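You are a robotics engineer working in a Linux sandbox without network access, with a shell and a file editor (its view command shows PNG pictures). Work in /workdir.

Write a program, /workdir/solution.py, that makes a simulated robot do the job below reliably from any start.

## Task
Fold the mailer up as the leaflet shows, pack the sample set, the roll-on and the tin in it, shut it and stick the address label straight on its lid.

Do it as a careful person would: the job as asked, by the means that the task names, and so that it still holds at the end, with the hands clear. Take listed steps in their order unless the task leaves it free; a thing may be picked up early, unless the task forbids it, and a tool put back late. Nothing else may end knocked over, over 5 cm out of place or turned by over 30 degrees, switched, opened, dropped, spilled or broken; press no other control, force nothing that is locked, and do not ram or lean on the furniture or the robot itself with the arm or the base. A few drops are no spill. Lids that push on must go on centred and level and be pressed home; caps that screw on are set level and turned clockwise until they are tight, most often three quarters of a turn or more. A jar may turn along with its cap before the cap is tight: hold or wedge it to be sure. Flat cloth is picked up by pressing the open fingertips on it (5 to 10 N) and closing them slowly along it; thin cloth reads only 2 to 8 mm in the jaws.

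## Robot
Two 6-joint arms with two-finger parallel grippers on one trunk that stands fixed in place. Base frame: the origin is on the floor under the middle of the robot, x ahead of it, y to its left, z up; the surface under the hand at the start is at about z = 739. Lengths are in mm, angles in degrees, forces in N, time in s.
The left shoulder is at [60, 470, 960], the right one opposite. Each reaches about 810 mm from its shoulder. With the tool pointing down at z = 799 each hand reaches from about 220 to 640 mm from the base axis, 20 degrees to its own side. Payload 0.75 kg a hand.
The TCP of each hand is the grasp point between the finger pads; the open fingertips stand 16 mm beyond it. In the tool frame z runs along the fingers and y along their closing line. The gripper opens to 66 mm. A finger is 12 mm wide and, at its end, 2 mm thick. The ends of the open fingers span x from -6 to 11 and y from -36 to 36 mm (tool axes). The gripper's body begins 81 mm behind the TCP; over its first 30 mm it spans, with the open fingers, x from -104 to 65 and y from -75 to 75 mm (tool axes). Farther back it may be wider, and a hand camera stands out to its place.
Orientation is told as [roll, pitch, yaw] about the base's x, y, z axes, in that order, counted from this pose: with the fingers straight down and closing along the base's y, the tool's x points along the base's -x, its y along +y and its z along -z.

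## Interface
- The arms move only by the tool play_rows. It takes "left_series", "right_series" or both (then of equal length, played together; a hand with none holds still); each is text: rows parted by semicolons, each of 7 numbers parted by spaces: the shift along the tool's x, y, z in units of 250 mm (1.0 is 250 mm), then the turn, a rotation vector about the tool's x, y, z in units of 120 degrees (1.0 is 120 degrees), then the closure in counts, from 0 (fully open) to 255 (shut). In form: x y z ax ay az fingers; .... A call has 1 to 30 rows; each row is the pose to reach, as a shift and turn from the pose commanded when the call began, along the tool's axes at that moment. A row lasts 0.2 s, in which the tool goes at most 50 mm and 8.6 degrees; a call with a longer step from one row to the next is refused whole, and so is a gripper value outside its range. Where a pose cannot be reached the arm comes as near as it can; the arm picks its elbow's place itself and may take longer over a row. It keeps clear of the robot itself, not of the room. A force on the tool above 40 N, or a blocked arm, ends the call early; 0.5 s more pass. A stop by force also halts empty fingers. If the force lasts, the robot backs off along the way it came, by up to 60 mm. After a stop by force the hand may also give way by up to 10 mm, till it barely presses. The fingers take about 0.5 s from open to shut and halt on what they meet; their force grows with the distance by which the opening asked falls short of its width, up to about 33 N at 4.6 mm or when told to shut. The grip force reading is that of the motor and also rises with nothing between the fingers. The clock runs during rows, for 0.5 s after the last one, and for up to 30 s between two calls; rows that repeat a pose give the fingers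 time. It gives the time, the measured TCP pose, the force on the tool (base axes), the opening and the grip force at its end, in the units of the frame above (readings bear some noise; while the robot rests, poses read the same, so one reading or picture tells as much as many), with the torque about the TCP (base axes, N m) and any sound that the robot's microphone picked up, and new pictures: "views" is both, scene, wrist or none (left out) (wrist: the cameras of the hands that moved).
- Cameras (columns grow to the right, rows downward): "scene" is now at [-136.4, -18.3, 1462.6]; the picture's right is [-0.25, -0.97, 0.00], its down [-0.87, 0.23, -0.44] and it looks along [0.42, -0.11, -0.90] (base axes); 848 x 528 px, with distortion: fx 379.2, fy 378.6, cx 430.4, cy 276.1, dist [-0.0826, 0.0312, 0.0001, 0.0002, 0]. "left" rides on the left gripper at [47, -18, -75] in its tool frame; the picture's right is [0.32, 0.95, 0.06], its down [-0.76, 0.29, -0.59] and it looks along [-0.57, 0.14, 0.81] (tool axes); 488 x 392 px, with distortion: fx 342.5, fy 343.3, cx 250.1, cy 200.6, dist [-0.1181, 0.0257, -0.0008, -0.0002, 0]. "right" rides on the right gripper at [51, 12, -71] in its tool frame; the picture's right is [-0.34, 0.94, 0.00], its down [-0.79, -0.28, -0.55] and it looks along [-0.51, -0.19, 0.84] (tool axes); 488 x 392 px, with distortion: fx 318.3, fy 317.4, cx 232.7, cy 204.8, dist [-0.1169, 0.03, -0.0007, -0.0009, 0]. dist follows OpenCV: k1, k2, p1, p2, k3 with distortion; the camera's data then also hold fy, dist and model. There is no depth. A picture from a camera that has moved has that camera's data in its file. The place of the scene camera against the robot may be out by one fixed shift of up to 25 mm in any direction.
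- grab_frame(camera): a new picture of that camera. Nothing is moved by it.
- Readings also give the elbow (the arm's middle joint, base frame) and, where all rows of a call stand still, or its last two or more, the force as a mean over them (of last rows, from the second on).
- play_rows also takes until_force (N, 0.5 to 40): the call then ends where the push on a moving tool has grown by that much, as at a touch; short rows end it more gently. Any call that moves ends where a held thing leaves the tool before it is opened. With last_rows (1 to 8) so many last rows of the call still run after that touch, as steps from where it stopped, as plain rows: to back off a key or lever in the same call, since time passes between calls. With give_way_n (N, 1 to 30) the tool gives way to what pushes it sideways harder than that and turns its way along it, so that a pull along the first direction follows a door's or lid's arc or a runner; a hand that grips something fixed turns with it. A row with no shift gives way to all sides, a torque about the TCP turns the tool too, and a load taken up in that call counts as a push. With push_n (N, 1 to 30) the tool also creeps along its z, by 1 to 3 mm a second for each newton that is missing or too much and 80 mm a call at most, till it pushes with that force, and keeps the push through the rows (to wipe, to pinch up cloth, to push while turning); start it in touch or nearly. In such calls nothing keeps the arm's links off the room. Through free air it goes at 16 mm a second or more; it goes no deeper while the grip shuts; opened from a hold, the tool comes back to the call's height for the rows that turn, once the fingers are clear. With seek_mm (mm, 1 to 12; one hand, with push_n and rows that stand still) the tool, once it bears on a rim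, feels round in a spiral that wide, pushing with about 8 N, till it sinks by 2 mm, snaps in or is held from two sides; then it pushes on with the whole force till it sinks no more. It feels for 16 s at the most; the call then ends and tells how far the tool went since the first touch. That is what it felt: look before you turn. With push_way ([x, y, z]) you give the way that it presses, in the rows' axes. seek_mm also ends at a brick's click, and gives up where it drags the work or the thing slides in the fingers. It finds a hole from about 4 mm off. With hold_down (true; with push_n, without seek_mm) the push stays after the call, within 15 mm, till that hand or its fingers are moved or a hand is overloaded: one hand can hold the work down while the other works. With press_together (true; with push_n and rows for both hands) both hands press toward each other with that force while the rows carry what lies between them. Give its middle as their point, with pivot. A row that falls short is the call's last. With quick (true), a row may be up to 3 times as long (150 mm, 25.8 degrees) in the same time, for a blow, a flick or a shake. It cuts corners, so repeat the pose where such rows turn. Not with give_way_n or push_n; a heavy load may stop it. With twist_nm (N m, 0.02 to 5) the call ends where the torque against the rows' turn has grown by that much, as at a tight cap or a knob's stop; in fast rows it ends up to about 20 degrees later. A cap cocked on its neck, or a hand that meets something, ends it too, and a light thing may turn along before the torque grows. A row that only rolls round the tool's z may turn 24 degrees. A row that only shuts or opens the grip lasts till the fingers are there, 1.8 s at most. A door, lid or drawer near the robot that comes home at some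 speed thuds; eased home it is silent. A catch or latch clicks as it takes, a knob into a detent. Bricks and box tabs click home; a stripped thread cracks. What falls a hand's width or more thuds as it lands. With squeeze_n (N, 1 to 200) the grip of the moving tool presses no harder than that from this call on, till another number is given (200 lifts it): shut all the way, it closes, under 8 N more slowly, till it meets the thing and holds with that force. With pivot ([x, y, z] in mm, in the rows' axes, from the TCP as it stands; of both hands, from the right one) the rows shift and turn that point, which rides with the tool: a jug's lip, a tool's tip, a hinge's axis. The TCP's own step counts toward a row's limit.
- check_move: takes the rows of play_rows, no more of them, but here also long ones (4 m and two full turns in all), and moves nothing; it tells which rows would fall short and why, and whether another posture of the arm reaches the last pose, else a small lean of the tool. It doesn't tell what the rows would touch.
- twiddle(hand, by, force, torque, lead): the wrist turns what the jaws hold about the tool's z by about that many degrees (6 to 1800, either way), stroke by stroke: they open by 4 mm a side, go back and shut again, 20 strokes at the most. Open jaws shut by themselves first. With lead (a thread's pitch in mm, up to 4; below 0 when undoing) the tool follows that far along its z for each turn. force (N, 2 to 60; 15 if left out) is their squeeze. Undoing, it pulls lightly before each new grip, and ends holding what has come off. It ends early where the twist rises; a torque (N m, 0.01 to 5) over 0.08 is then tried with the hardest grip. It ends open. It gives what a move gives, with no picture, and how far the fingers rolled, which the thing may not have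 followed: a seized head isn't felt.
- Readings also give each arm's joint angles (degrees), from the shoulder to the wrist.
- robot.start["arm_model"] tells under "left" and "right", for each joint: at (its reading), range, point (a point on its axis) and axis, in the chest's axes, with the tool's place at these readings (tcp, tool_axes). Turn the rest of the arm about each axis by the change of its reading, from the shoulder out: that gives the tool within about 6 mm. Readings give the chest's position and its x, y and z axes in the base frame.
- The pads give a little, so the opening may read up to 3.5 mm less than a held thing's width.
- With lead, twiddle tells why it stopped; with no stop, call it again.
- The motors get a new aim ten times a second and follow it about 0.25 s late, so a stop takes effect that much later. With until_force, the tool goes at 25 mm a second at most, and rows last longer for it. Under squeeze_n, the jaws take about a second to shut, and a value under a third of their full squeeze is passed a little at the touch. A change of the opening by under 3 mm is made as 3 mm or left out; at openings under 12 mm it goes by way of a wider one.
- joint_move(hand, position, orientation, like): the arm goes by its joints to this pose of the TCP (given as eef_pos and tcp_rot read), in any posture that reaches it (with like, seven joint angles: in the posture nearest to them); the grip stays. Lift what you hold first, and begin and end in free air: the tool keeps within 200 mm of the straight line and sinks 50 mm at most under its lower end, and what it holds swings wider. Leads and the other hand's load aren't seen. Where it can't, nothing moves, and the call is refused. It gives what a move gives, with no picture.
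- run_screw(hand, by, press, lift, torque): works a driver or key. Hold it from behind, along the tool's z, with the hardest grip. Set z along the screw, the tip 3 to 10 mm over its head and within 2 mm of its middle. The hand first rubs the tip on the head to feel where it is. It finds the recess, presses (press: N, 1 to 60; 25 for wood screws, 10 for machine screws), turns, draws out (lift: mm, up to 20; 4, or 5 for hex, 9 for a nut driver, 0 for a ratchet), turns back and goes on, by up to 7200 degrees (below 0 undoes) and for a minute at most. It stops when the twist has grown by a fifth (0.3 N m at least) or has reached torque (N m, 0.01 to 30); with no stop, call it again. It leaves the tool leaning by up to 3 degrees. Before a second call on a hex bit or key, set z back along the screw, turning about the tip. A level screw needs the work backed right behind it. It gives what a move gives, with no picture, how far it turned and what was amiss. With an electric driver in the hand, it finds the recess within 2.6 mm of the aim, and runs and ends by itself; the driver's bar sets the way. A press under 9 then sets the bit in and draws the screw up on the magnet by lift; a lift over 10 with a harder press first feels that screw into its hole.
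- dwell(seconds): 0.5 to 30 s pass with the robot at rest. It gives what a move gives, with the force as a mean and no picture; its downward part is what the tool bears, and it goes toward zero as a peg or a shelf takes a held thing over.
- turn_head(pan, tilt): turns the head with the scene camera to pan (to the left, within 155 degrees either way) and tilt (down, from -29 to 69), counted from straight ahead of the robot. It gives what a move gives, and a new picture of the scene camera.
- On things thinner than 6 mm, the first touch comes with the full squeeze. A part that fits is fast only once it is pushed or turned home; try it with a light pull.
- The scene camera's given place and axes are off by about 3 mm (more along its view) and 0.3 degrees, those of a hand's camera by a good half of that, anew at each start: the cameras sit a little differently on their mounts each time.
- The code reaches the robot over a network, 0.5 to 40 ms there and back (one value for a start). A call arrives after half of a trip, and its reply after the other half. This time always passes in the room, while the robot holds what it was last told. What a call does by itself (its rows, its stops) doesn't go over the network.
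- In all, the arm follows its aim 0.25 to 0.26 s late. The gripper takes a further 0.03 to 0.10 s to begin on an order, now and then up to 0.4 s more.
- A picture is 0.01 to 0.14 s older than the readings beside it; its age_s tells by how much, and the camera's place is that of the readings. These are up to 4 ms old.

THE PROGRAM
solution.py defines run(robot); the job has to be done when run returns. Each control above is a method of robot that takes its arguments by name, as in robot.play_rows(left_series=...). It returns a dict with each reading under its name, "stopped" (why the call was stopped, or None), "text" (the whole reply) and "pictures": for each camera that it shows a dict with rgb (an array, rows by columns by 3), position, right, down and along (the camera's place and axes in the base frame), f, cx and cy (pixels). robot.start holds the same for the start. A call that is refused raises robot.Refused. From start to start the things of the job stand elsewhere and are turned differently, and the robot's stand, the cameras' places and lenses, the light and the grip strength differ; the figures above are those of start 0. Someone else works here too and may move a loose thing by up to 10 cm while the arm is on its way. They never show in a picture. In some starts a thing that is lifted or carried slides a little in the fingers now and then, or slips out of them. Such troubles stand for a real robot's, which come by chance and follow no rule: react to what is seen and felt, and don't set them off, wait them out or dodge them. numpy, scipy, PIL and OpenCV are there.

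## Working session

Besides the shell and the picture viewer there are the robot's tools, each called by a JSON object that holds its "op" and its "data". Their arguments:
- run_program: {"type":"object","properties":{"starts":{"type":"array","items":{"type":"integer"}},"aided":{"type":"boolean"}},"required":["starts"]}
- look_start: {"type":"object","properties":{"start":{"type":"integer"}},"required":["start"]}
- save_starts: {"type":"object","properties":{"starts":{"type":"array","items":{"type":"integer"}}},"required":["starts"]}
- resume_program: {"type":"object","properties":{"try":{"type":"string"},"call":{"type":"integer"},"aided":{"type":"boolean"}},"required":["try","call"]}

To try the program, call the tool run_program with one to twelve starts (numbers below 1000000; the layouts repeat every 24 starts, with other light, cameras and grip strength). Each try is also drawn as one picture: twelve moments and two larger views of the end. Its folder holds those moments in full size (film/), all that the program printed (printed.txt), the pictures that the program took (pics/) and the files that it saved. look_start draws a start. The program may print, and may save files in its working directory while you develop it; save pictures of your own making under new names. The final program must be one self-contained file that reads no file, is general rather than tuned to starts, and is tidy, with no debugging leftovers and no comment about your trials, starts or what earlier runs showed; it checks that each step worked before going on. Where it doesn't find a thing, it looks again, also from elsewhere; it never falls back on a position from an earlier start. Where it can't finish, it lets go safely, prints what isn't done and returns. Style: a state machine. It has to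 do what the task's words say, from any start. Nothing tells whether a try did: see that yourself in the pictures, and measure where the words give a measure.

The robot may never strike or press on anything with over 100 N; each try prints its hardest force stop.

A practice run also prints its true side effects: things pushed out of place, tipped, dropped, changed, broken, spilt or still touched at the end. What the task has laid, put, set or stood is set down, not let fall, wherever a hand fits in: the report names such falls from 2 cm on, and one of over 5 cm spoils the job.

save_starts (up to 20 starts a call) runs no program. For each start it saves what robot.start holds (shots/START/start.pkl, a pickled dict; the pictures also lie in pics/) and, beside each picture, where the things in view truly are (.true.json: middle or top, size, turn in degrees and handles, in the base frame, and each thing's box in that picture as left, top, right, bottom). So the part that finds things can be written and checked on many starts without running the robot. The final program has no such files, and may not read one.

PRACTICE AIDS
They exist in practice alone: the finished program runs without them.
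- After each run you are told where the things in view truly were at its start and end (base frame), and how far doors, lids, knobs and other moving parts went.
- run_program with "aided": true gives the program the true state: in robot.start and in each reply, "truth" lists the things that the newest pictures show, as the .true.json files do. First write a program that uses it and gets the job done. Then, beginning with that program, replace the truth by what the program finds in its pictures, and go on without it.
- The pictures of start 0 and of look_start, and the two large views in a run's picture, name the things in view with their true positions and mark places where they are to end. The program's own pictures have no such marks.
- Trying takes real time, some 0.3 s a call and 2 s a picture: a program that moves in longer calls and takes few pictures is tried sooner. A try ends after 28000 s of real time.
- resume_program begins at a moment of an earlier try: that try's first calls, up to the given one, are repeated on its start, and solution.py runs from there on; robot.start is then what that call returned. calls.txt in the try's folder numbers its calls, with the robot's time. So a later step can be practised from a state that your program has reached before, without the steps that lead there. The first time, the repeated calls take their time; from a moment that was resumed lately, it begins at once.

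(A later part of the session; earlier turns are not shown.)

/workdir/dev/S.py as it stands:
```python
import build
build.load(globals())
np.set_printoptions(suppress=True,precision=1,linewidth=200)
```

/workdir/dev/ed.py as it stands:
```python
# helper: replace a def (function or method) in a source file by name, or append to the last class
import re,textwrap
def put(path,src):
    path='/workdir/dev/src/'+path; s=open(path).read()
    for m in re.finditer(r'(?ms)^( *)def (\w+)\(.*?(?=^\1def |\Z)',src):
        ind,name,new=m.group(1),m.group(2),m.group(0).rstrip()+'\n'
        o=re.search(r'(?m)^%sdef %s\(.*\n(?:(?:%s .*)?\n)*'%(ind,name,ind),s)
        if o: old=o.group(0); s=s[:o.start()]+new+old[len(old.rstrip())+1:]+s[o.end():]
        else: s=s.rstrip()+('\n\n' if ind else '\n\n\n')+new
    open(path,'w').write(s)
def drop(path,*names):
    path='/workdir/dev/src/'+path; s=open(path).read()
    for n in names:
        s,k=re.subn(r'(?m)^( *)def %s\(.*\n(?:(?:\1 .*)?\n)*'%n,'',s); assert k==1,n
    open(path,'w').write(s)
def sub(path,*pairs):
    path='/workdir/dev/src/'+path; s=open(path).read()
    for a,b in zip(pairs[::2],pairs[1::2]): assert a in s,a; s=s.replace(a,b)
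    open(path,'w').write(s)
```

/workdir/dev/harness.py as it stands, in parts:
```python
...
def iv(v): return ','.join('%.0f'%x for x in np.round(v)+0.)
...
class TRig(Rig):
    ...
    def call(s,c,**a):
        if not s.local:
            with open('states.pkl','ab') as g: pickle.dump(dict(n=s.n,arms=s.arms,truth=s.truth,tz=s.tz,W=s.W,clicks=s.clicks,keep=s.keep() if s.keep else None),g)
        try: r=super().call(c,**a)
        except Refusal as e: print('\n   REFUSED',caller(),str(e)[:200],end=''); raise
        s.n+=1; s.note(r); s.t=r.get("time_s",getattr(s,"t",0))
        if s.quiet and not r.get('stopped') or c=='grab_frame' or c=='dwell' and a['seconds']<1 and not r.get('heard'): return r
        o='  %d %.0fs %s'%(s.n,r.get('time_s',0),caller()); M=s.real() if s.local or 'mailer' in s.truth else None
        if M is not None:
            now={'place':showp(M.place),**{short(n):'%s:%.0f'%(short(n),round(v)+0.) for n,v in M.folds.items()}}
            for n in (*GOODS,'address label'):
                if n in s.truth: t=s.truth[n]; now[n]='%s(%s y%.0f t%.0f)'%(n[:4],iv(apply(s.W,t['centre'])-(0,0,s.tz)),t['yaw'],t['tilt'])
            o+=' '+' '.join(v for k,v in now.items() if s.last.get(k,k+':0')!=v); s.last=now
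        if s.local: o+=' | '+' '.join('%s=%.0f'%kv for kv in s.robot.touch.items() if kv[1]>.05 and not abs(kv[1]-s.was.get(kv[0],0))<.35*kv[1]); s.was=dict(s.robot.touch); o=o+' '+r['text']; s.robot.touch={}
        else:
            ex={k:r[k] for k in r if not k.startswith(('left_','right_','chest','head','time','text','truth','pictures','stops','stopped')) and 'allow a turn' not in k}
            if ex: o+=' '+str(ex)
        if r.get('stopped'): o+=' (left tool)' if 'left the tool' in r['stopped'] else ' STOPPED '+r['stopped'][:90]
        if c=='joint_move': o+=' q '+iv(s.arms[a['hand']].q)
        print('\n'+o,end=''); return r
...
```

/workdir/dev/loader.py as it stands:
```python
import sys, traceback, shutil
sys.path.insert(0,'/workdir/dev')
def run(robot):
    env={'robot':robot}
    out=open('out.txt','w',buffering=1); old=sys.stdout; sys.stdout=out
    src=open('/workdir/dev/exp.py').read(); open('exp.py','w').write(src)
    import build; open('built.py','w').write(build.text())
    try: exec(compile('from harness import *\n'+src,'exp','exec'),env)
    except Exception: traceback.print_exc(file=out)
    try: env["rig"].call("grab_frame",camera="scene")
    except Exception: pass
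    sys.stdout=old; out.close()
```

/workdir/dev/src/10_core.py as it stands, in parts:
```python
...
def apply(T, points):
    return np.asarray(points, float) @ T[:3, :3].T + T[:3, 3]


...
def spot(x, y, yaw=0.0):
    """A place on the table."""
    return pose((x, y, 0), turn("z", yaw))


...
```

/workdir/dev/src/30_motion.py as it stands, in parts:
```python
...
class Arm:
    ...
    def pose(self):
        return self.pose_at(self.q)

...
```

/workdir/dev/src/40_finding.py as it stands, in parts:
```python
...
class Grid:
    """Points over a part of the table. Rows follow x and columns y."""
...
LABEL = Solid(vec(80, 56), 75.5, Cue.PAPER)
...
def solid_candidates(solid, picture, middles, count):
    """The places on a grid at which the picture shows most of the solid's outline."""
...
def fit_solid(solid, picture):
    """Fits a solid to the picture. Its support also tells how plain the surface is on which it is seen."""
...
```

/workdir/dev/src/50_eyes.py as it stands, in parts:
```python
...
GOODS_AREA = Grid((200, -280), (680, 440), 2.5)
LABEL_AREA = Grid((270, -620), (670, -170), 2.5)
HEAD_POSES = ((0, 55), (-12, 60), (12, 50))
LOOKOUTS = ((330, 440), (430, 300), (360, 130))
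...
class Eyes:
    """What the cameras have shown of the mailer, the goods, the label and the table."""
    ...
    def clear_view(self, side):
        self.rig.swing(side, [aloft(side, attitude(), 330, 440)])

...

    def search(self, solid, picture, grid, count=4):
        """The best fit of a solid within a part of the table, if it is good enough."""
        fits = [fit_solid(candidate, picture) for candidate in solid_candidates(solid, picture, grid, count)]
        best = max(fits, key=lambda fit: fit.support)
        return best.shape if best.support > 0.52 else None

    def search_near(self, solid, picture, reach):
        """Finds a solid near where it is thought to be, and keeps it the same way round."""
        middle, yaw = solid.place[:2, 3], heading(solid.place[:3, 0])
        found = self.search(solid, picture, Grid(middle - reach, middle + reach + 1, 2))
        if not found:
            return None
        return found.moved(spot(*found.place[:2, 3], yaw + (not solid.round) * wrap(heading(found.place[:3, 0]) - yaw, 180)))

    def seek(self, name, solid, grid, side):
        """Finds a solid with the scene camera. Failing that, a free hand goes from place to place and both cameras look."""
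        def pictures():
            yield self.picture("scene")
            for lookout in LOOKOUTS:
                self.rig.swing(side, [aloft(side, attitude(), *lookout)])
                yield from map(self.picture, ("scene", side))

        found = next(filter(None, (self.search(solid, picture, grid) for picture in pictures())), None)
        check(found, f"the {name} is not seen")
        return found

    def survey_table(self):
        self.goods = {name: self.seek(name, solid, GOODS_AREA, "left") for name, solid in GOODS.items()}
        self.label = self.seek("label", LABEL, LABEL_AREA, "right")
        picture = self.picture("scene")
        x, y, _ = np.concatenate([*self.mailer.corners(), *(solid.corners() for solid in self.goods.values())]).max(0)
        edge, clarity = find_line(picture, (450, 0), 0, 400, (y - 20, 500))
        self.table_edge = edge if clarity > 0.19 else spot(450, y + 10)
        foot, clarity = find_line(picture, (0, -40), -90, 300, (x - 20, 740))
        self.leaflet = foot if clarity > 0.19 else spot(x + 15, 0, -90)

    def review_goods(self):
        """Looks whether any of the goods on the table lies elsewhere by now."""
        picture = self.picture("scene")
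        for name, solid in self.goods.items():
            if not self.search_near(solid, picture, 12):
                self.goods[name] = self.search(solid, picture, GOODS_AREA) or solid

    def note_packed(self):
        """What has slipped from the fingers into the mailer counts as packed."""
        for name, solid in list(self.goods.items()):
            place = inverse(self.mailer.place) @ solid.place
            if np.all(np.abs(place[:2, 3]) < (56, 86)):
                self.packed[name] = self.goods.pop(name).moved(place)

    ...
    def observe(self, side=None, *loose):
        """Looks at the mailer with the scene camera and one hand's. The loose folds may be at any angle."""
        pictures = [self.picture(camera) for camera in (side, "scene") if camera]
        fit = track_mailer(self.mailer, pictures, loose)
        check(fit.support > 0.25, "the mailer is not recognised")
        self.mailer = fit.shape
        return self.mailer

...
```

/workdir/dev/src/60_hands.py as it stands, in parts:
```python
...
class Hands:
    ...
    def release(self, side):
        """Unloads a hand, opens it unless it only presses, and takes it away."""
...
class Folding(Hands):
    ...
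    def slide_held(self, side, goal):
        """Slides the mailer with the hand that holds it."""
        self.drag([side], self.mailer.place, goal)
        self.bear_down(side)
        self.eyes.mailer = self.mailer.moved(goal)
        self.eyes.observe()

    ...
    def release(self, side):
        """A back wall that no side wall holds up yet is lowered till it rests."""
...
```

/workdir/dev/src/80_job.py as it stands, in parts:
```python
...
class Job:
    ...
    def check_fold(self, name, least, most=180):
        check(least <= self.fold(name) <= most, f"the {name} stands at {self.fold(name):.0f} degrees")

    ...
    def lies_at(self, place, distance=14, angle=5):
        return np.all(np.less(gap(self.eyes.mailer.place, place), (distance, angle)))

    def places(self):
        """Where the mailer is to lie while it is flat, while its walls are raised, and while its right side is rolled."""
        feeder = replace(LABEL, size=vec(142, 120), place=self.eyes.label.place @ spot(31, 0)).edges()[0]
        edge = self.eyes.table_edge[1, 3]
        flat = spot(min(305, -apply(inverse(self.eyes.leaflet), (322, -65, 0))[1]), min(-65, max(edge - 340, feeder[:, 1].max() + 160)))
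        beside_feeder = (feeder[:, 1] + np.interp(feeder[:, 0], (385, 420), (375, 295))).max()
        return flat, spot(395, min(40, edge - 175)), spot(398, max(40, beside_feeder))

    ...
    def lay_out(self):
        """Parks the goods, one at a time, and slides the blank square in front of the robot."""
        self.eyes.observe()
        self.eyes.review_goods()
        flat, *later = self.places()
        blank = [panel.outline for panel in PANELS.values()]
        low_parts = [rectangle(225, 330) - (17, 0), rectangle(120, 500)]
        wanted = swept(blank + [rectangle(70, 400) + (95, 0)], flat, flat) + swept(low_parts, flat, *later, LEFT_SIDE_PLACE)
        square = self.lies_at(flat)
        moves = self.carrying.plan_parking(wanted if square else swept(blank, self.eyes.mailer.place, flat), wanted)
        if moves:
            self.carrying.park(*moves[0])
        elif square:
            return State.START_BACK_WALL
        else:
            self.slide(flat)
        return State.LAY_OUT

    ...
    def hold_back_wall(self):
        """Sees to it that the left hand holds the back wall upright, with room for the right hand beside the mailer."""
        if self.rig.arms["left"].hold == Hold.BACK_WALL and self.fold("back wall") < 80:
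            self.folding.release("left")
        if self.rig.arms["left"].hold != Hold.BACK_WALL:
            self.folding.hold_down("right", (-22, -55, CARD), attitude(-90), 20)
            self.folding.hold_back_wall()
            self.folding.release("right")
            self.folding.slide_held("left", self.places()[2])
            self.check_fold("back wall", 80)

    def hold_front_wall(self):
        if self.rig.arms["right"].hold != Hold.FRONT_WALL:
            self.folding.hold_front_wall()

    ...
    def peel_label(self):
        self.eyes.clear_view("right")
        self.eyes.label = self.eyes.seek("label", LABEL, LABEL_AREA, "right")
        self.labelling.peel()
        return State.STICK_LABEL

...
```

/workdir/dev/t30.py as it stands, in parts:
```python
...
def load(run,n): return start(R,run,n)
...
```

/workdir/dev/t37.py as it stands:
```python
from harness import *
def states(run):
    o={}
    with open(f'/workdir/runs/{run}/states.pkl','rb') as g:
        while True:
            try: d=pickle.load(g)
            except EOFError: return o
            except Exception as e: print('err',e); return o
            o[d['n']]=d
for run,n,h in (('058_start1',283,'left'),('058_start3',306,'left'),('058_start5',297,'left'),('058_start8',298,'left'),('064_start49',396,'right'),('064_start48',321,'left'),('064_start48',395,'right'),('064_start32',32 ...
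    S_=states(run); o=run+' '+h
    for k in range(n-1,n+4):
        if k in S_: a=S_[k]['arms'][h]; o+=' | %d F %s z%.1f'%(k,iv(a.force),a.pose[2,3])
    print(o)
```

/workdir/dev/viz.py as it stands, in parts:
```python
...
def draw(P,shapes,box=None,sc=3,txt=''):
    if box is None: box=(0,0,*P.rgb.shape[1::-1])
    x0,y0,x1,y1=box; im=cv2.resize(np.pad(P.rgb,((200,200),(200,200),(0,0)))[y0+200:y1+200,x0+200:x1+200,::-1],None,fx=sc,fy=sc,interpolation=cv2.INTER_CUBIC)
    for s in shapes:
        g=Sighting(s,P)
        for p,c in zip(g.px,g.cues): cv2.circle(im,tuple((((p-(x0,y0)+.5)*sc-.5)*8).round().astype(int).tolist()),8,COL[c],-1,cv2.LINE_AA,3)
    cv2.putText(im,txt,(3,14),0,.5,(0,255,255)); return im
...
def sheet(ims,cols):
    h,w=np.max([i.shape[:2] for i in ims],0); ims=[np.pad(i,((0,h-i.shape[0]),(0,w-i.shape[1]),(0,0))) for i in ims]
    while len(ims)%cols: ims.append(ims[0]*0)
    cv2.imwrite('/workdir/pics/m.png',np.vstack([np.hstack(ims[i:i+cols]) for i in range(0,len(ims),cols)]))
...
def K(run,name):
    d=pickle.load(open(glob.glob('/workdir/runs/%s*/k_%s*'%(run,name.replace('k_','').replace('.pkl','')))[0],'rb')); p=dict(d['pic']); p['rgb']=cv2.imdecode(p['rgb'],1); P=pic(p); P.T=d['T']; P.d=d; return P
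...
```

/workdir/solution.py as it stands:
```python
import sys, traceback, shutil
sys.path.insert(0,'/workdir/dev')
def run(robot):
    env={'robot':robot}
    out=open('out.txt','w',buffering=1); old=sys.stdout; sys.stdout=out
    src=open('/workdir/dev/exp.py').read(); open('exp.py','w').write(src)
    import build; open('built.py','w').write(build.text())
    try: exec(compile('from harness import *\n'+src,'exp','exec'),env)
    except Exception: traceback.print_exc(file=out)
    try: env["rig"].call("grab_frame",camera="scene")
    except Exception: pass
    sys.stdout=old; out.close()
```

View /workdir/pics/m.png

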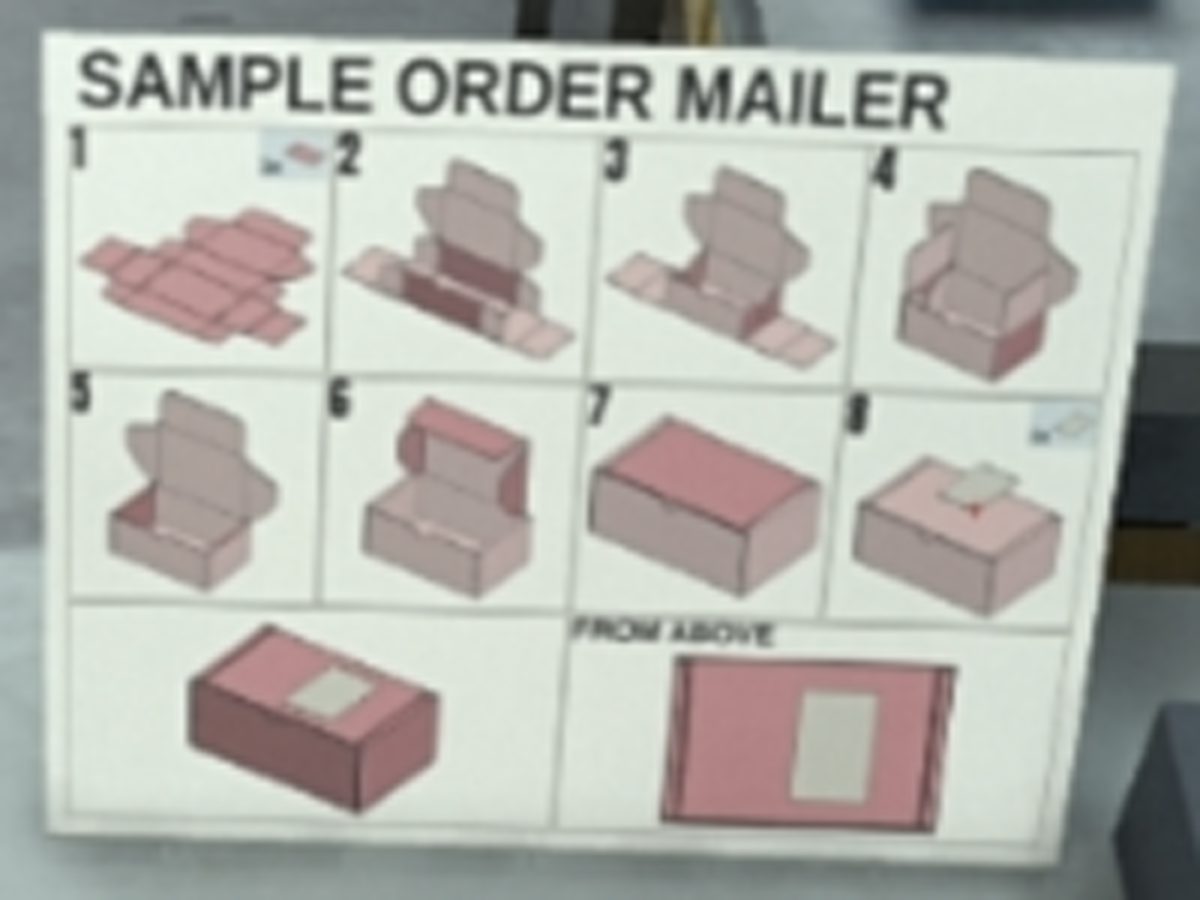

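```bash
cd /workdir/dev && cat > t40.py <<'EOF'
from t37b import *
import glob
for run in sorted(glob.glob('../runs/05[6-9]*')+glob.glob('../runs/06*')):
    try: S_=states(run[8:])
    except FileNotFoundError: continue
    o=[]; last={}
    for n in sorted(S_):
        d=S_[n]
        for k,t in d['truth'].items():
            if k in last and k in ('mailer','label feeder',*GOODS):
                dist=np.linalg.norm(np.array(t['centre'][:2])-last[k]['centre'][:2])
                near=min(np.linalg.norm(apply(d['W'],t['centre'])[:2]-a.pose[:2,3]) for a in d['arms'].values())
                if dist>25 and (k=='label feeder' or (k in GOODS and near>35 and abs(t['centre'][2]-last[k]['centre'][2])<2)): o.append('%d %s %s %.0f'%(n,d['keep'] and d['keep']['state'],k,dist))
            last[k]=t
    print(run[8:],max(S_),o)
EOF
sed -n '1,9p' t37.py > t37b.py; time python3 t40.py
```

```text
056_start7 311 []
057_start7 325 []
058_start1 294 []
058_start3 317 []
058_start4 566 ['395 PACK sample set 30', '408 PACK roll-on 133']
058_start5 308 ['306 GIVE_UP tin 30']
058_start6 168 ['55 MEASURE label feeder 45']
058_start8 309 []
059_start0 596 []
059_start1 620 ['460 PACK sample set 27']
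059_start2 336 []
059_start3 567 ['128 LAY_OUT tin 40', '485 PACK sample set 28', '502 PACK tin 87']
059_start5 669 ['135 LAY_OUT tin 61', '136 LAY_OUT tin 32', '516 PACK sample set 27']
059_start6 374 []
060_start1 613 ['586 SHUT sample set 32']
061_start1 659 ['480 PACK sample set 26']
061_start2 666 ['487 PACK sample set 28']
061_start3 662 ['486 PACK sample set 27']
061_start6 668 ['492 PACK sample set 27']
062_start0 638 []
062_start10 661 []
062_start11 728 ['139 LAY_OUT tin 49']
062_start4 523 ['424 PACK tin 49', '497 PACK sample set 35', '514 PACK sample set 49', '514 PACK roll-on 49']
062_start5 735 ['503 PACK tin 71', '561 PACK sample set 30']
062_start7 647 ['473 PACK sample set 28']
062_start8 641 []
062_start9 435 ['99 LAY_OUT roll-on 56']
063_start24 634 []
063_start25 644 []
063_start26 659 []
063_start27 658 []
063_start29 681 []
063_start30 645 []
063_start4 639 []
063_start9 645 []
064_start31 632 []
064_start32 644 []
064_start33 639 []
064_start34 635 []
064_start35 455 []
064_start48 634 []
064_start49 638 []
064_start54 634 []
real	0m28.012s
user	0m27.403s
sys	0m0.393s
```

```bash
cd /workdir/dev && grep -n "def track_mailer" -A48 src/40_finding.py; cat t25.py
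```

```text
233:def track_mailer(mailer, pictures, loose):
234-    """The fit of the mailer to the pictures, the last of which is the scene camera's. The loose folds may be at any angle."""
235-    def settled(guess):
236-        fit = fit_mailer(guess, pictures)
237-        guess = fit.shape
238-        for name in loose:
239-            guess = sweep_fold(guess, pictures, name)
240-        return fit_mailer(guess, pictures, loose, (3, 2, 2)) if loose else fit
241-
242-    fit = settled(mailer)
243-    elsewhere = match_outline(fit.shape, pictures[-1], range(-45, 46, 3), 160)
244-    if np.any(np.greater(gap(elsewhere.place, fit.shape.place), (6, 4))):
245-        fit = max(fit, settled(fit_mailer(mailer.moved(elsewhere.place), pictures[-1:]).shape), key=lambda fit: likeness(fit.shape, pictures, 1.5))
246-    return fit
247-
248-
249-def coverage(mailer, picture):
250-    """Grows with the card in the picture that the mailer covers, and falls with all else that it covers."""
251-    step = max(2, round(6 * picture.K[0, 0] / np.linalg.norm(picture.eye - mailer.place[:3, 3])))
252-    px = step * np.argwhere(picture.blocked[::step, ::step] == 0)[:, ::-1]
253-    outline = picture.project(mailer.edges()[0])
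254-    px = px[np.all((px > outline.min(0)) & (px < outline.max(0)), 1)]
255-    covered = np.isfinite(mailer.first_hit(picture.eye, apply(picture.T, picture.rays(px)))) if len(px) else []
256-    return np.sum(2 * picture.at(picture.card, px[covered]) - 1)
257-
258-
259-def likeness(mailer, pictures, slack):
260-    return agreement(mailer, pictures, slack) + 0.2 * sum(coverage(mailer, picture) for picture in pictures)
# tracker evaluation: t25.py glob [only-loose]
from viz import *
from harness import short,iv
import sys,time
sup=[];tt=[];n=0
for run in sorted(sum((glob.glob('../runs/'+g) for g in sys.argv[1].split(',')),[])):
  try: O=observations(run[8:])
  except IndexError: continue
  for o in O:
    if not o['true'] or o['true'][0][2,2]<.99 or o['true'][0][2,3]>8 or len(sys.argv)>2 and not eval(sys.argv[2]): continue
    Ps,prior,T,o=load_obs(o); t=time.time(); f=track_mailer(prior,Ps,o['loose']); M=f.shape; tt.append(time.time()-t); sup.append(f.support); d=inverse(T.place)@M.place
    bad=['%s %.0f>%.0f(%.0f)'%(short(n),prior.folds[n],M.folds[n],T.folds[n]) for n in {*o['loose'],'front wall','back wall','lid'} if n in o['fresh'] and abs(M.folds[n]-T.folds[n])>4]
    if bad or np.abs(d[:2,3]).max()>2.6 or abs(heading(d[:3,0]))>1.5 or f.support<.45: print(run[9:].replace('_start','/'),o['n'],o['by'],iv([*d[:2,3],heading(d[:3,0])]),'s%.2f'%f.support,*bad,flush=True)
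print(len(sup),'support',np.percentile(sup,(0,5,50)).round(2),'time',np.percentile(tt,(50,100)).round(1))
```

```bash
cd /workdir/dev && nproc && sed -e 's/t=time.time(); f=track_mailer(prior,/a=rng.uniform(0,360); prior=prior.moved(spot(90*cos(a),90*sin(a))@prior.place@spot(0,0,rng.uniform(-25,25))); t=time.time(); f=track_mailer(prior,/' -e 's/^sup=\[\]/rng=np.random.default_rng(1);sup=[]/' t25.py > t25m.py && (timeout 560 python3 t25m.py 064_start31 > /tmp/a.txt 2>&1 & timeout 560 python3 t25m.py 063_start26 > /tmp/b.txt 2>&1; wait); cat /tmp/a.txt /tmp/b.txt
```

```text
2
64/31 315 raise_side:397 -1,-1,1 s0.60 rwt 35>36(50)
64/31 389 raise_side:397 -1,0,0 s0.68 lwt 35>38(51)
64/31 529 roll_in:328 0,-15,37 s0.16 llw 91>55(93)
64/31 570 twist:350 117,-8,0 s0.25 tf 0>70(-1)
64/31 578 shut:232 118,-4,-3 s0.31 lid 0>53(-0)
64 support [0.2 0.5 0.7] time [1.2 5.9]
63/26 342 raise_side:395 0,-21,0 s0.32 rwt 35>27(50)
63/26 400 twist:354 0,0,0 s0.53 lid 2>5(0)
63/26 416 raise_side:395 1,0,0 s0.64 lwt 35>37(50)
63/26 436 seat_side:447 38,55,-48 s0.09 low 90>45(90)
63/26 597 twist:349 116,4,0 s0.24 bw 89>86(90) tf 0>85(-0)
63/26 603 twist:354 1,-1,-1 s0.64 tf 52>42(57)
63/26 605 shut:230 117,2,-1 s0.31 tf 42>42(57) lid 1>92(1)
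63/26 621 press_lid:486 0,0,0 s0.72 tf 89>94(88)
66 support [0.1 0.4 0.7] time [0.5 5.8]
```

```bash
cd /workdir/dev && cat > e_.py <<'EOF'
from ed import *
sub('50_eyes.py','''    def review_goods(self):
        """Looks whether any of the goods on the table lies elsewhere by now."""
        picture = self.picture("scene")
        for name, solid in self.goods.items():
            if not self.search_near(solid, picture, 12):
                self.goods[name] = self.search(solid, picture, GOODS_AREA) or solid
''','''    def review_table(self):
        """Looks whether any of the goods, or the label with its feeder, lies elsewhere by now."""
        picture = self.picture("scene")

        def review(solid, area):
            return solid if self.search_near(solid, picture, 12) else self.search(solid, picture, area) or solid

        self.goods = {name: review(solid, GOODS_AREA) for name, solid in self.goods.items()}
        self.label = review(self.label, LABEL_AREA)
''')
sub('80_job.py','review_goods','review_table')
EOF
python3 e_.py; sed -i 's/review_goods/review_table/g' t3*.py harness.py; cat viz.py | head -60; grep -n "^GOODS\b\|^LABEL\b" -A4 src/40_finding.py | head -30
```

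```text
from S import *
import pickle,json,glob
COL={1:(0,255,0),2:(0,255,255),3:(255,128,0),4:(255,0,255),5:(0,0,255),6:(0,0,255),7:(0,255,255),8:(0,255,0),9:(0,255,0)}
def pic(d):
    P=Picture(d); P.rgb=np.array(d['rgb']); return P
def draw(P,shapes,box=None,sc=3,txt=''):
    if box is None: box=(0,0,*P.rgb.shape[1::-1])
    x0,y0,x1,y1=box; im=cv2.resize(np.pad(P.rgb,((200,200),(200,200),(0,0)))[y0+200:y1+200,x0+200:x1+200,::-1],None,fx=sc,fy=sc,interpolation=cv2.INTER_CUBIC)
    for s in shapes:
        g=Sighting(s,P)
        for p,c in zip(g.px,g.cues): cv2.circle(im,tuple((((p-(x0,y0)+.5)*sc-.5)*8).round().astype(int).tolist()),8,COL[c],-1,cv2.LINE_AA,3)
    cv2.putText(im,txt,(3,14),0,.5,(0,255,255)); return im
def around(P,pt,w,h):
    c=P.project(np.array(pt,float)).round().astype(int); return (c[0]-w//2,c[1]-h//2,c[0]+w//2,c[1]+h//2)
def sheet(ims,cols):
    h,w=np.max([i.shape[:2] for i in ims],0); ims=[np.pad(i,((0,h-i.shape[0]),(0,w-i.shape[1]),(0,0))) for i in ims]
    while len(ims)%cols: ims.append(ims[0]*0)
    cv2.imwrite('/workdir/pics/m.png',np.vstack([np.hstack(ims[i:i+cols]) for i in range(0,len(ims),cols)]))
def true_mailer(truth,tz):
    m=truth['mailer']; return Mailer(spot(*m['centre'][:2],m['yaw']+90)).folded({n[7:]:t['now'] for n,t in truth.items() if 'now' in t and n[7:] in PANELS})
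def kload(run,n,cam='scene'):
    d=pickle.load(open(glob.glob('/workdir/runs/%03d_*/k_%03d_%s.pkl'%(run,n,cam))[0],'rb')); return pic(d['pic']),d
def shot(k):
    st=pickle.load(open(f'/workdir/shots/{k}/start.pkl','rb')); tr={t['name']:t for t in json.load(open(f'/workdir/shots/{k}/pics/000_scene.true.json'))['things']}
    return st,tr,tr['mailer']['centre'][2]-1.5
SHOTS=list(range(12))+list(range(24,36))
def K(run,name):
    d=pickle.load(open(glob.glob('/workdir/runs/%s*/k_%s*'%(run,name.replace('k_','').replace('.pkl','')))[0],'rb')); p=dict(d['pic']); p['rgb']=cv2.imdecode(p['rgb'],1); P=pic(p); P.T=d['T']; P.d=d; return P
def observations(run):
    out=[]
    with open(glob.glob('/workdir/runs/%s*/obs.pkl'%run)[0],'rb') as g:
        while True:
            try: out.append(dict(pickle.load(g),run=run))
            except EOFError: return out
def OB(run,n):
    o=next(o for o in observations(run) if o['n']==n); return load_obs(o)
def load_obs(o):
    prior=Mailer(*o['prior']); T=Mailer(*o['true']); T=Mailer(spot(*T.place[:2,3],heading(T.place[:3,0])),{n:T.folds[n] if n in o['fresh'] else prior.folds[n] for n in PANELS})
    return [K(o['run'],i) for i in o['ids']],prior,T,o
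def view(P,M,txt='',w=400):
    if P.d['cam']=='scene': return draw(P,[M],around(P,apply(M.place,(20,0,50)),240,192),w/240,txt)
    return draw(P,[M],sc=w/488,txt=txt)
70:GOODS = {
71-    "sample set": Solid(vec(85, 52), 16, Cue.SHADE, Cue.DARK),
72-    "roll-on": Solid(vec(91, 30), 16, Cue.PALE, Cue.GREEN),
73-    "tin": Solid(vec(49, 49), 16, Cue.BRIGHT, round=True),
74-}
75:LABEL = Solid(vec(80, 56), 75.5, Cue.PAPER)
76-LABEL_GRIP = 29
77-
78-
79-def solid_candidates(solid, picture, middles, count):
```

```bash
cd /workdir/dev && cat > t41.py <<'EOF'
# label review on scene pictures of plain observes
from viz import *
from harness import *
e=Eyes(None)
for run in sorted(sum((glob.glob('../runs/'+g) for g in sys.argv[1].split(',')),[])):
    o=[]
    for f in sorted(glob.glob(run+'/k_*_scene.pkl')):
        d=pickle.load(open(f,'rb'))
        n=int(f.split('k_')[1][:3])
        if n<84 or not re.match('lay_out|slide_held|slide_blank|pack|twist|fold_front|raise_side',d['by']) or n>480: continue
        P=K(run[8:],f.split('/')[-1]); t=d['truth']['address label']; L=replace(LABEL,place=spot(*apply(d['W'],t['centre'])[:2],t['yaw']+90))
        if e.search_near(L,P,12): o.append('.'); continue
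        g=e.search(L,P,LABEL_AREA); o.append(' %d%s:%s '%(n,d['by'][:6],'FALSE%.0f'%gap(g.place,L.place)[0] if g else '-'))
    print(run[8:],''.join(o),flush=True)
EOF
(timeout 560 python3 t41.py '064*' > /tmp/a.txt 2>&1 & timeout 560 python3 t41.py '063*' > /tmp/b.txt 2>&1; wait); cat /tmp/a.txt /tmp/b.txt
```

```text
064_start31 ........... 242fold_f:-  249fold_f:- . 292twist::FALSE259  299twist::- ...... 415pack:2:-  437pack:2:-  443pack:2:-  465pack:2:-  471pack:2:FALSE19 
064_start32 ............ 251fold_f:- ... 307raise_:FALSE2 ..........
064_start33 ......... 197slide_:-  204slide_:-  240fold_f:- . 272slide_:FALSE147  290twist::-  297twist::-  303raise_:-  313raise_:-  364twist::FALSE147  371twist::-  377raise_:FALSE148  387raise_:FALSE148 .....
064_start34 ......... 201slide_:-  208slide_:- .. 276slide_:-  294twist::FALSE109  301twist::-  307raise_:-  317raise_:- .........
064_start35 ................................
064_start48 .............. 294twist::FALSE185 ............
064_start49 ........... 244fold_f:FALSE26  251fold_f:- ... 307raise_:- ..........
064_start54 ........... 240fold_f:-  247fold_f:-  272slide_:-  290twist::- . 303raise_:-  313raise_:-  364twist::-  371twist::-  377raise_:-  387raise_:-  417pack:2:-  439pack:2:-  445pack:2:-  467pack:2:-  473pack:2:- 
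063_start24 .............. 294twist::- ............
063_start25 ........... 244fold_f:-  251fold_f:- . 294twist::-  301twist::-  307raise_:FALSE1 .........
063_start26 ........ 168slide_:-  169lay_ou:-  170lay_ou:- .. 269fold_f:-  276fold_f:- . 319twist::-  326twist::- .. 393twist::-  400twist::-  406raise_:-  416raise_:-  442pack:2:-  464pack:2:-  470pack:2:- 
063_start27 .............. 272fold_f:- ............
063_start29 ................ 297fold_f:FALSE279 . 340twist::FALSE195 ........
063_start30 ........... 244fold_f:-  251fold_f:-  276slide_:-  294twist::-  301twist::-  307raise_:FALSE58  317raise_:-  376twist::-  383twist::-  389raise_:-  399raise_:- ....
063_start4 ........... 244fold_f:-  251fold_f:- . 294twist::-  301twist::- .. 368twist::-  375twist::-  383raise_:-  393raise_:- .....
063_start9 ......... 205slide_:FALSE160  212slide_:-  248fold_f:-  255fold_f:-  280slide_:-  298twist::-  305twist::-  311raise_:-  321raise_:-  372twist::-  379twist::-  385raise_:-  395raise_:- .....
```

```bash
cd /workdir/dev && cat > t42.py <<'EOF'
from viz import *
from harness import *
def best(P,L,grid=LABEL_AREA): return max((fit_solid(c,P) for c in solid_candidates(L,P,grid,4)),key=lambda f:f.support)
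ims=[]
for run,n in (('064_start31',292),('064_start31',471),('064_start33',272),('064_start34',294),('064_start48',294),('064_start49',244),('063_start29',297),('063_start29',340),('063_start30',307),('063_start9',205)):
    P=K(run,'%03d_scene'%n); f=best(P,LABEL); ims.append(draw(P,[f.shape],(480,70,800,330),1.1,'%.2f'%f.support))
sheet(ims,5)
for run in sorted(glob.glob('../runs/06[1-4]*')):
    o=[]
    for f in sorted(glob.glob(run+'/k_*.pkl')):
        d=pickle.load(open(f,'rb'))
        if re.match('survey',d['by']): s=f
        if re.match('peel',d['by']): o.append(f)
    r=[]
    for f in [s]+o:
        P=K(run[8:]+'/../'+run[8:] if 0 else run[8:],f.split('/')[-1]) if len(glob.glob('/workdir/runs/%s*/k_%s*'%(run[8:],f.split('k_')[1][:-4])))==1 else None
        if P is None: continue
        t=P.d['truth']['address label']; c=apply(P.d['W'],t['centre'])[:2]
        g=best(P,LABEL,LABEL_AREA if P.d['cam']=='scene' else Grid(c-30,c+31,2)); r.append('%s%.2f/%.0f'%(P.d['cam'][0],g.support,np.linalg.norm(g.shape.place[:2,3]-c)))
    print(run[8:],iv(c),*r)
EOF
python3 t42.py
```

```text
061_start1 426,-355 s0.80/3 s0.77/3 r0.85/3
061_start2 486,-442 s0.75/1 s0.74/1 r0.89/1
061_start3 393,-422 s0.83/1 s0.83/1 r0.89/1
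061_start6 471,-363 s0.76/2 s0.76/2 r0.89/2
062_start0 391,-347 s0.85/2 s0.85/2 r0.89/2
062_start10 570,-325 s0.89/2 s0.88/2 r0.88/3
062_start11 566,-426 s0.82/1 s0.86/1 r0.88/1
062_start4 457,-389 s0.78/1
062_start5 415,-348 s0.92/1 s0.92/1 r0.85/1
062_start7 469,-496 s0.77/1 s0.79/1 r0.89/1
062_start8 414,-389 s0.78/1 s0.75/1 r0.90/1
062_start9 545,-380 s0.70/3
063_start24 392,-346 s0.88/1 s0.89/1 r0.90/2
063_start25 426,-354 s0.76/1 s0.77/1 r0.92/1
063_start26 486,-443 s0.70/1 s0.70/1 r0.89/2
063_start27 394,-420 s0.85/2 s0.85/1 r0.88/1
063_start29 415,-348 s0.89/1 s0.89/1 r0.84/0
063_start30 471,-360 s0.73/1 s0.75/1 r0.90/1
063_start4 457,-389 s0.76/1 s0.76/1 r0.90/1
063_start9 545,-379 s0.75/3 s0.76/3 r0.88/3
064_start31 470,-496 s0.81/1 s0.82/1 r0.88/1
064_start32 414,-389 s0.75/1 s0.75/1 r0.89/2
064_start33 545,-378 s0.69/2 s0.68/2 r0.89/1
064_start34 569,-325 s0.93/1 s0.93/1 r0.85/1
064_start35 568,-423 s0.80/3
064_start48 392,-347 s0.86/2 s0.86/2 r0.85/2
064_start49 426,-354 s0.76/1 s0.79/1 r0.94/1
064_start54 470,-362 s0.71/1 s0.71/1 r0.89/2
```

View /workdir/pics/m.png

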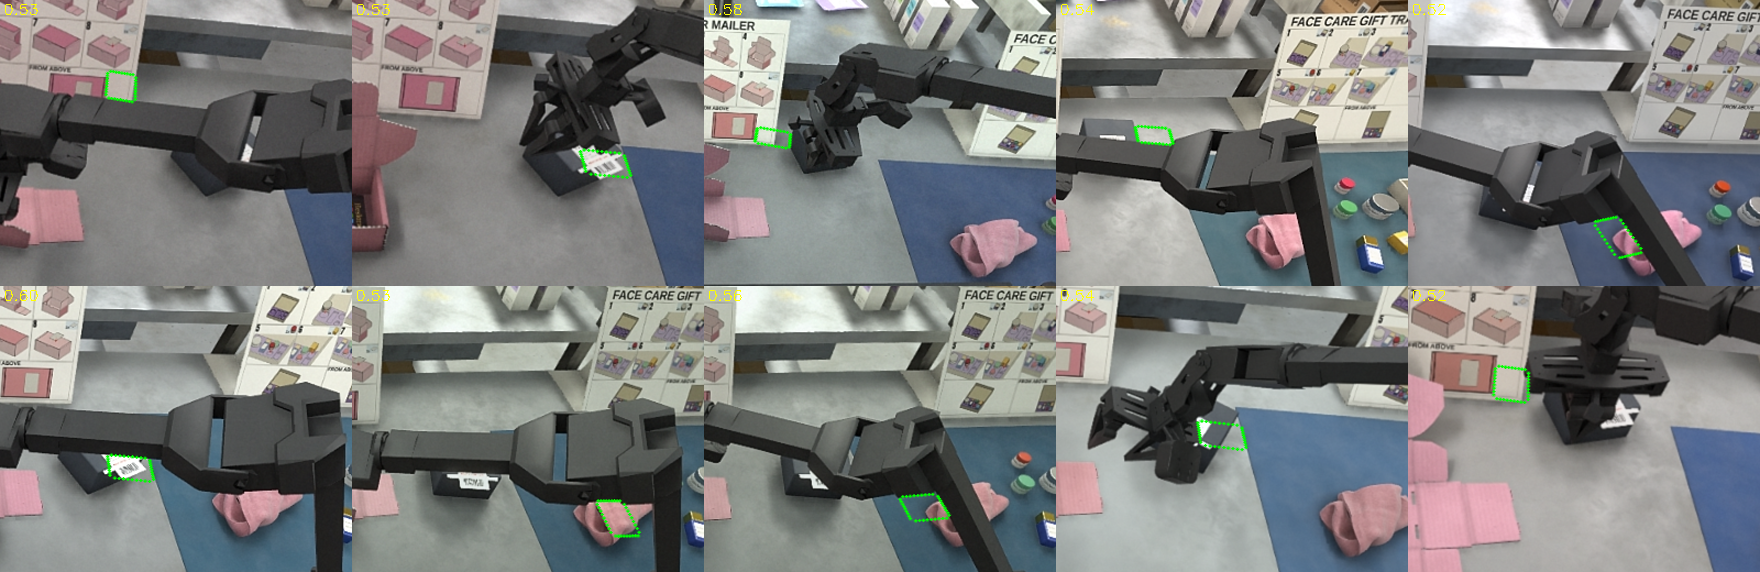

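```bash
cd /workdir/dev && sed -n 1,32p src/40_finding.py && cat > e_.py <<'EOF'
from ed import *
drop('50_eyes.py','review_table')
sub('50_eyes.py','''    def note_packed(self):''','''    def review_goods(self):
        """Looks whether any of the goods on the table lies elsewhere by now."""
        picture = self.picture("scene")
        for name, solid in self.goods.items():
            if not self.search_near(solid, picture, 12):
                self.goods[name] = self.search(solid, picture, GOODS_AREA) or solid

    def note_packed(self):''',
'''    def search(self, solid, picture, grid, count=4):
        """The best fit of a solid within a part of the table, if it is good enough."""
        fits = [fit_solid(candidate, picture) for candidate in solid_candidates(solid, picture, grid, count)]
        best = max(fits, key=lambda fit: fit.support)
        return best.shape if best.support > 0.52 else None
''','''    def search(self, solid, picture, grid, support=FAIR_SUPPORT):
        """The best fit of a solid within a part of the table, if the picture supports it well enough."""
        fits = [fit_solid(candidate, picture) for candidate in solid_candidates(solid, picture, grid, 4)]
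        best = max(fits, key=lambda fit: fit.support)
        return best.shape if best.support > support else None
''',
'def seek(self, name, solid, grid, side):','def seek(self, name, solid, grid, side, support=FAIR_SUPPORT):',
'(self.search(solid, picture, grid) for picture in pictures())','(self.search(solid, picture, grid, support) for picture in pictures())',
'''    def survey_table(self):
''','''    def find_label(self):
        self.clear_view("right")
        self.label = self.seek("label", LABEL, LABEL_AREA, "right", GOOD_SUPPORT)

    def survey_table(self):
''',
'''        self.label = self.seek("label", LABEL, LABEL_AREA, "right")
''','''        self.find_label()
''',
'HEAD_POSES =','FAIR_SUPPORT, GOOD_SUPPORT = 0.52, 0.62\nHEAD_POSES =')
sub('80_job.py','review_table','review_goods','''        self.eyes.clear_view("right")
        self.eyes.label = self.eyes.seek("label", LABEL, LABEL_AREA, "right")
''','''        self.eyes.find_label()
''','''            self.folding.release("right")
            self.folding.slide_held("left", self.places()[2])
            self.check_fold("back wall", 80)
''','''            self.folding.release("right")
        self.eyes.find_label()
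        self.eyes.observe()
        if not self.lies_at(self.places()[2], 10, 4):
            self.folding.slide_held("left", self.places()[2])
        self.check_fold("back wall", 80)
''')
EOF
python3 e_.py; sed -i 's/review_table/review_goods/g' t3*.py harness.py; grep -h "slide_held\|ROLL_RIGHT_SIDE\|raise_side:39[0-9] (" ../runs/064*/out.txt | grep "^# " | cut -c1-60 | awk '{printf "%s | ", $0} NR%3==0{print ""}' | head -12;  grep -h "^# .* twist:35" ../runs/064*/out.txt | awk '$2<330' | cut -c1-70
```

```text
# ---------------------------------------------------------------- finding things in pictures

class Grid:
    """Points over a part of the table. Rows follow x and columns y."""

    def __init__(self, low, high, step):
        self.low, self.step = vec(*low), step
        self.xy = np.stack(np.meshgrid(*(np.arange(a, b, step) for a, b in zip(low, high)), indexing="ij"), -1)

    def points(self, z=0.0):
        return np.insert(self.xy.astype(float), 2, z, -1)

    def cover(self, polygons):
        mask = np.zeros(self.xy.shape[:2], np.uint8)
        for corners in polygons:
            cells = ((np.asarray(corners)[:, :2] - self.low) / self.step)[:, ::-1]
            cv2.fillConvexPoly(mask, cv2.convexHull(np.clip(cells, -9999, 9999).round().astype(np.int32)), 1)
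        return mask


def rectangle(length, width):
    return np.array([(1, 1), (-1, 1), (-1, -1), (1, -1)]) * (length / 2, width / 2)


@dataclass
class Solid:
    """A flat-topped thing: a box, a round tin, or the label on its feeder."""

    size: np.ndarray
    height: float
    rim: Cue
    foot: Cue = Cue.HIDDEN
# 274 slide_held:152 (394 37 y0) lbe:8 ERR 0,0,0  | # 315 raise_side:397 (397 41 y0) lbe:8 row:88 rwt:50 riw:2 E | # 389 raise_side:397 (385 -20 y1) low:89 lwt:51 liw:2 rwt:94 | 
# 276 slide_held:152 (396 38 y0) lbe:8 ERR 0,0,0  | # 317 raise_side:397 (399 42 y0) lbe:8 row:90 rwt:51 riw:2 E | # 391 raise_side:397 (391 -24 y0) low:89 lwt:51 liw:2 rwt:94 | 
# 517 slide_held:152 (375 -5 y1) lwt:93 liw:86 rwt:94 riw:86 | # 272 slide_held:152 (396 39 y0) lfe:-10 ERR 0,1,0 lfe-7 | # 313 raise_side:397 (399 44 y0) lfe:-10 lbe:8 row:89 rwt:52 | 
# 387 raise_side:397 (382 -19 y0) low:10 lwt:50 liw:2 rwt:93 | # 276 slide_held:152 (395 37 y0)  ERR 0,0,0  | # 317 raise_side:397 (398 42 y0) lbe:9 row:89 rwt:52 riw:2 E | 
# 392 raise_side:397 (383 -20 y-1) low:89 lwt:50 liw:2 rwt:9 | # 276 slide_held:152 (399 94 y1)  ERR 0,0,-1  | # 317 raise_side:397 (400 97 y1) lbe:8 row:90 rwt:51 riw:2 E | 
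# 391 raise_side:397 (381 -22 y0) low:90 lwt:50 liw:2 rwt:93 | # 276 slide_held:152 (399 64 y1)  ERR 1,0,0  | # 317 raise_side:397 (402 69 y1) lbe:9 row:90 rwt:52 riw:2 E | 
# 392 raise_side:397 (388 -19 y0) low:89 lwt:52 liw:2 rwt:94 | # 511 slide_held:152 (376 -8 y0) liw:86 rwt:94 riw:85 ERR 1, | # 272 slide_held:152 (396 40 y0)  ERR 0,0,0  | 
# 313 raise_side:397 (397 44 y0) lbe:8 row:90 rwt:53 riw:2 E | # 387 raise_side:397 (386 -18 y0) low:10 lwt:50 liw:2 rwt:94 | # 292 twist:350 (396 38 y0) rfe:-9 ERR 0,0,0 
# 299 twist:355 (397 38 y1) rfe:86 ERR 0,-1,0 
# 294 twist:350 (399 38 y1) rfe:-11 ERR 0,0,0 
# 301 twist:355 (399 38 y1) rfe:87 ERR 0,-1,0 
# 290 twist:350 (397 40 y0) lfe:-10 rfe:-10 ERR 0,0,1 lfe-7
# 297 twist:355 (398 40 y1) lfe:-10 rfe:86 ERR 0,0,0 lfe-7
# 294 twist:350 (397 38 y0) rfe:-10 ERR 0,0,0 
# 301 twist:355 (397 38 y0) rfe:87 ERR 0,-1,0 
# 294 twist:350 (400 94 y1) rfe:-11 ERR -1,-1,0 
# 301 twist:355 (400 94 y1) rfe:86 ERR -1,-1,0 
# 294 twist:350 (400 65 y2) rfe:-10 ERR 0,-1,-1 
# 301 twist:355 (400 64 y2) rfe:86 ERR 1,0,-1 
# 290 twist:350 (397 41 y1) lbe:8 rfe:-11 ERR 0,0,-1 
# 297 twist:355 (398 40 y1) rfe:86 ERR 0,-1,0 
```

```bash
cd /workdir/dev && sed -i 's/self.lies_at(self.places()\[2\], 10, 4)/self.lies_at(self.places()[2], 8, 3)/' src/80_job.py
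cat build.py; python3 -c "import harness" && python3 t32b.py "range(12)" 2>&1 | cut -c1-150; cp loader.py ../solution.py
```

```text
import glob,sys
def text(): return '\n\n'.join(open(f).read().rstrip('\n')+'\n' for f in sorted(glob.glob('/workdir/dev/src/[0-9]*.py')))
def load(env,d='/workdir/dev/src'):
    for f in sorted(glob.glob(d+'/[0-9]*.py')): exec(compile(open(f).read(),f,'exec'),env)
if __name__=='__main__': open('/workdir/solution.py','w').write(text())
0 67s carry 38s PACK carry:201/lwt=6 carry:201/liw=5 carry:201/riw=6 carry:191/tf=4 carry:191/lid=4 carry:201/lid=4 pack:239/lid=4 pack:239/tf=4
1 78s carry 49s PACK carry:191/fw=5 carry:201/fw=5 carry:201/lwt=6 carry:201/liw=5 carry:201/riw=6
2 117s carry 69s DRAW s(534 1 y-124) PACK carry:201/lwt=6 carry:201/liw=5 carry:201/riw=6
3 99s carry 62s PACK carry:191/tf=3 carry:191/lid=4 carry:201/lid=4 carry:201/liw=6 pack:239/lid=4 pack:239/tf=4 carry:201/riw=6
4 75s carry 45s PACK carry:201/lwt=6 carry:201/liw=5 carry:201/riw=6
5 75s carry 43s PACK carry:191/leaflet=4 carry:201/leaflet=4 carry:201/liw=6 carry:201/riw=6
6 74s carry 44s PACK carry:201/liw=6 carry:201/riw=6
7 83s carry 51s PACK carry:191/lid=4 carry:191/tf=4 carry:201/lid=4 pack:239/lid=4 pack:239/tf=4 carry:201/riw=6
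8 72s carry 37s PACK DRAW r(555 265 y-30) carry:201/liw=6 carry:191/lid=4 carry:191/tf=4 carry:201/lid=4 carry:201/riw=6 pack:239/lid=4 pack:239/tf=4
9 103s carry 60s DRAW s(572 109 y55) PACK carry:201/liw=6 carry:201/rwt=6 carry:201/riw=5
10 76s carry 41s PACK carry:201/liw=6 carry:201/rwt=6 carry:201/riw=5 carry:191/lid=4 carry:191/tf=4 carry:201/lid=4 pack:239/lid=4 pack:239/tf=4
11 136s carry 74s PACK carry:191/tf=3 carry:191/lid=4 carry:201/lid=4 carry:201/liw=6 pack:239/lid=4 pack:239/tf=4 carry:201/riw=6
```

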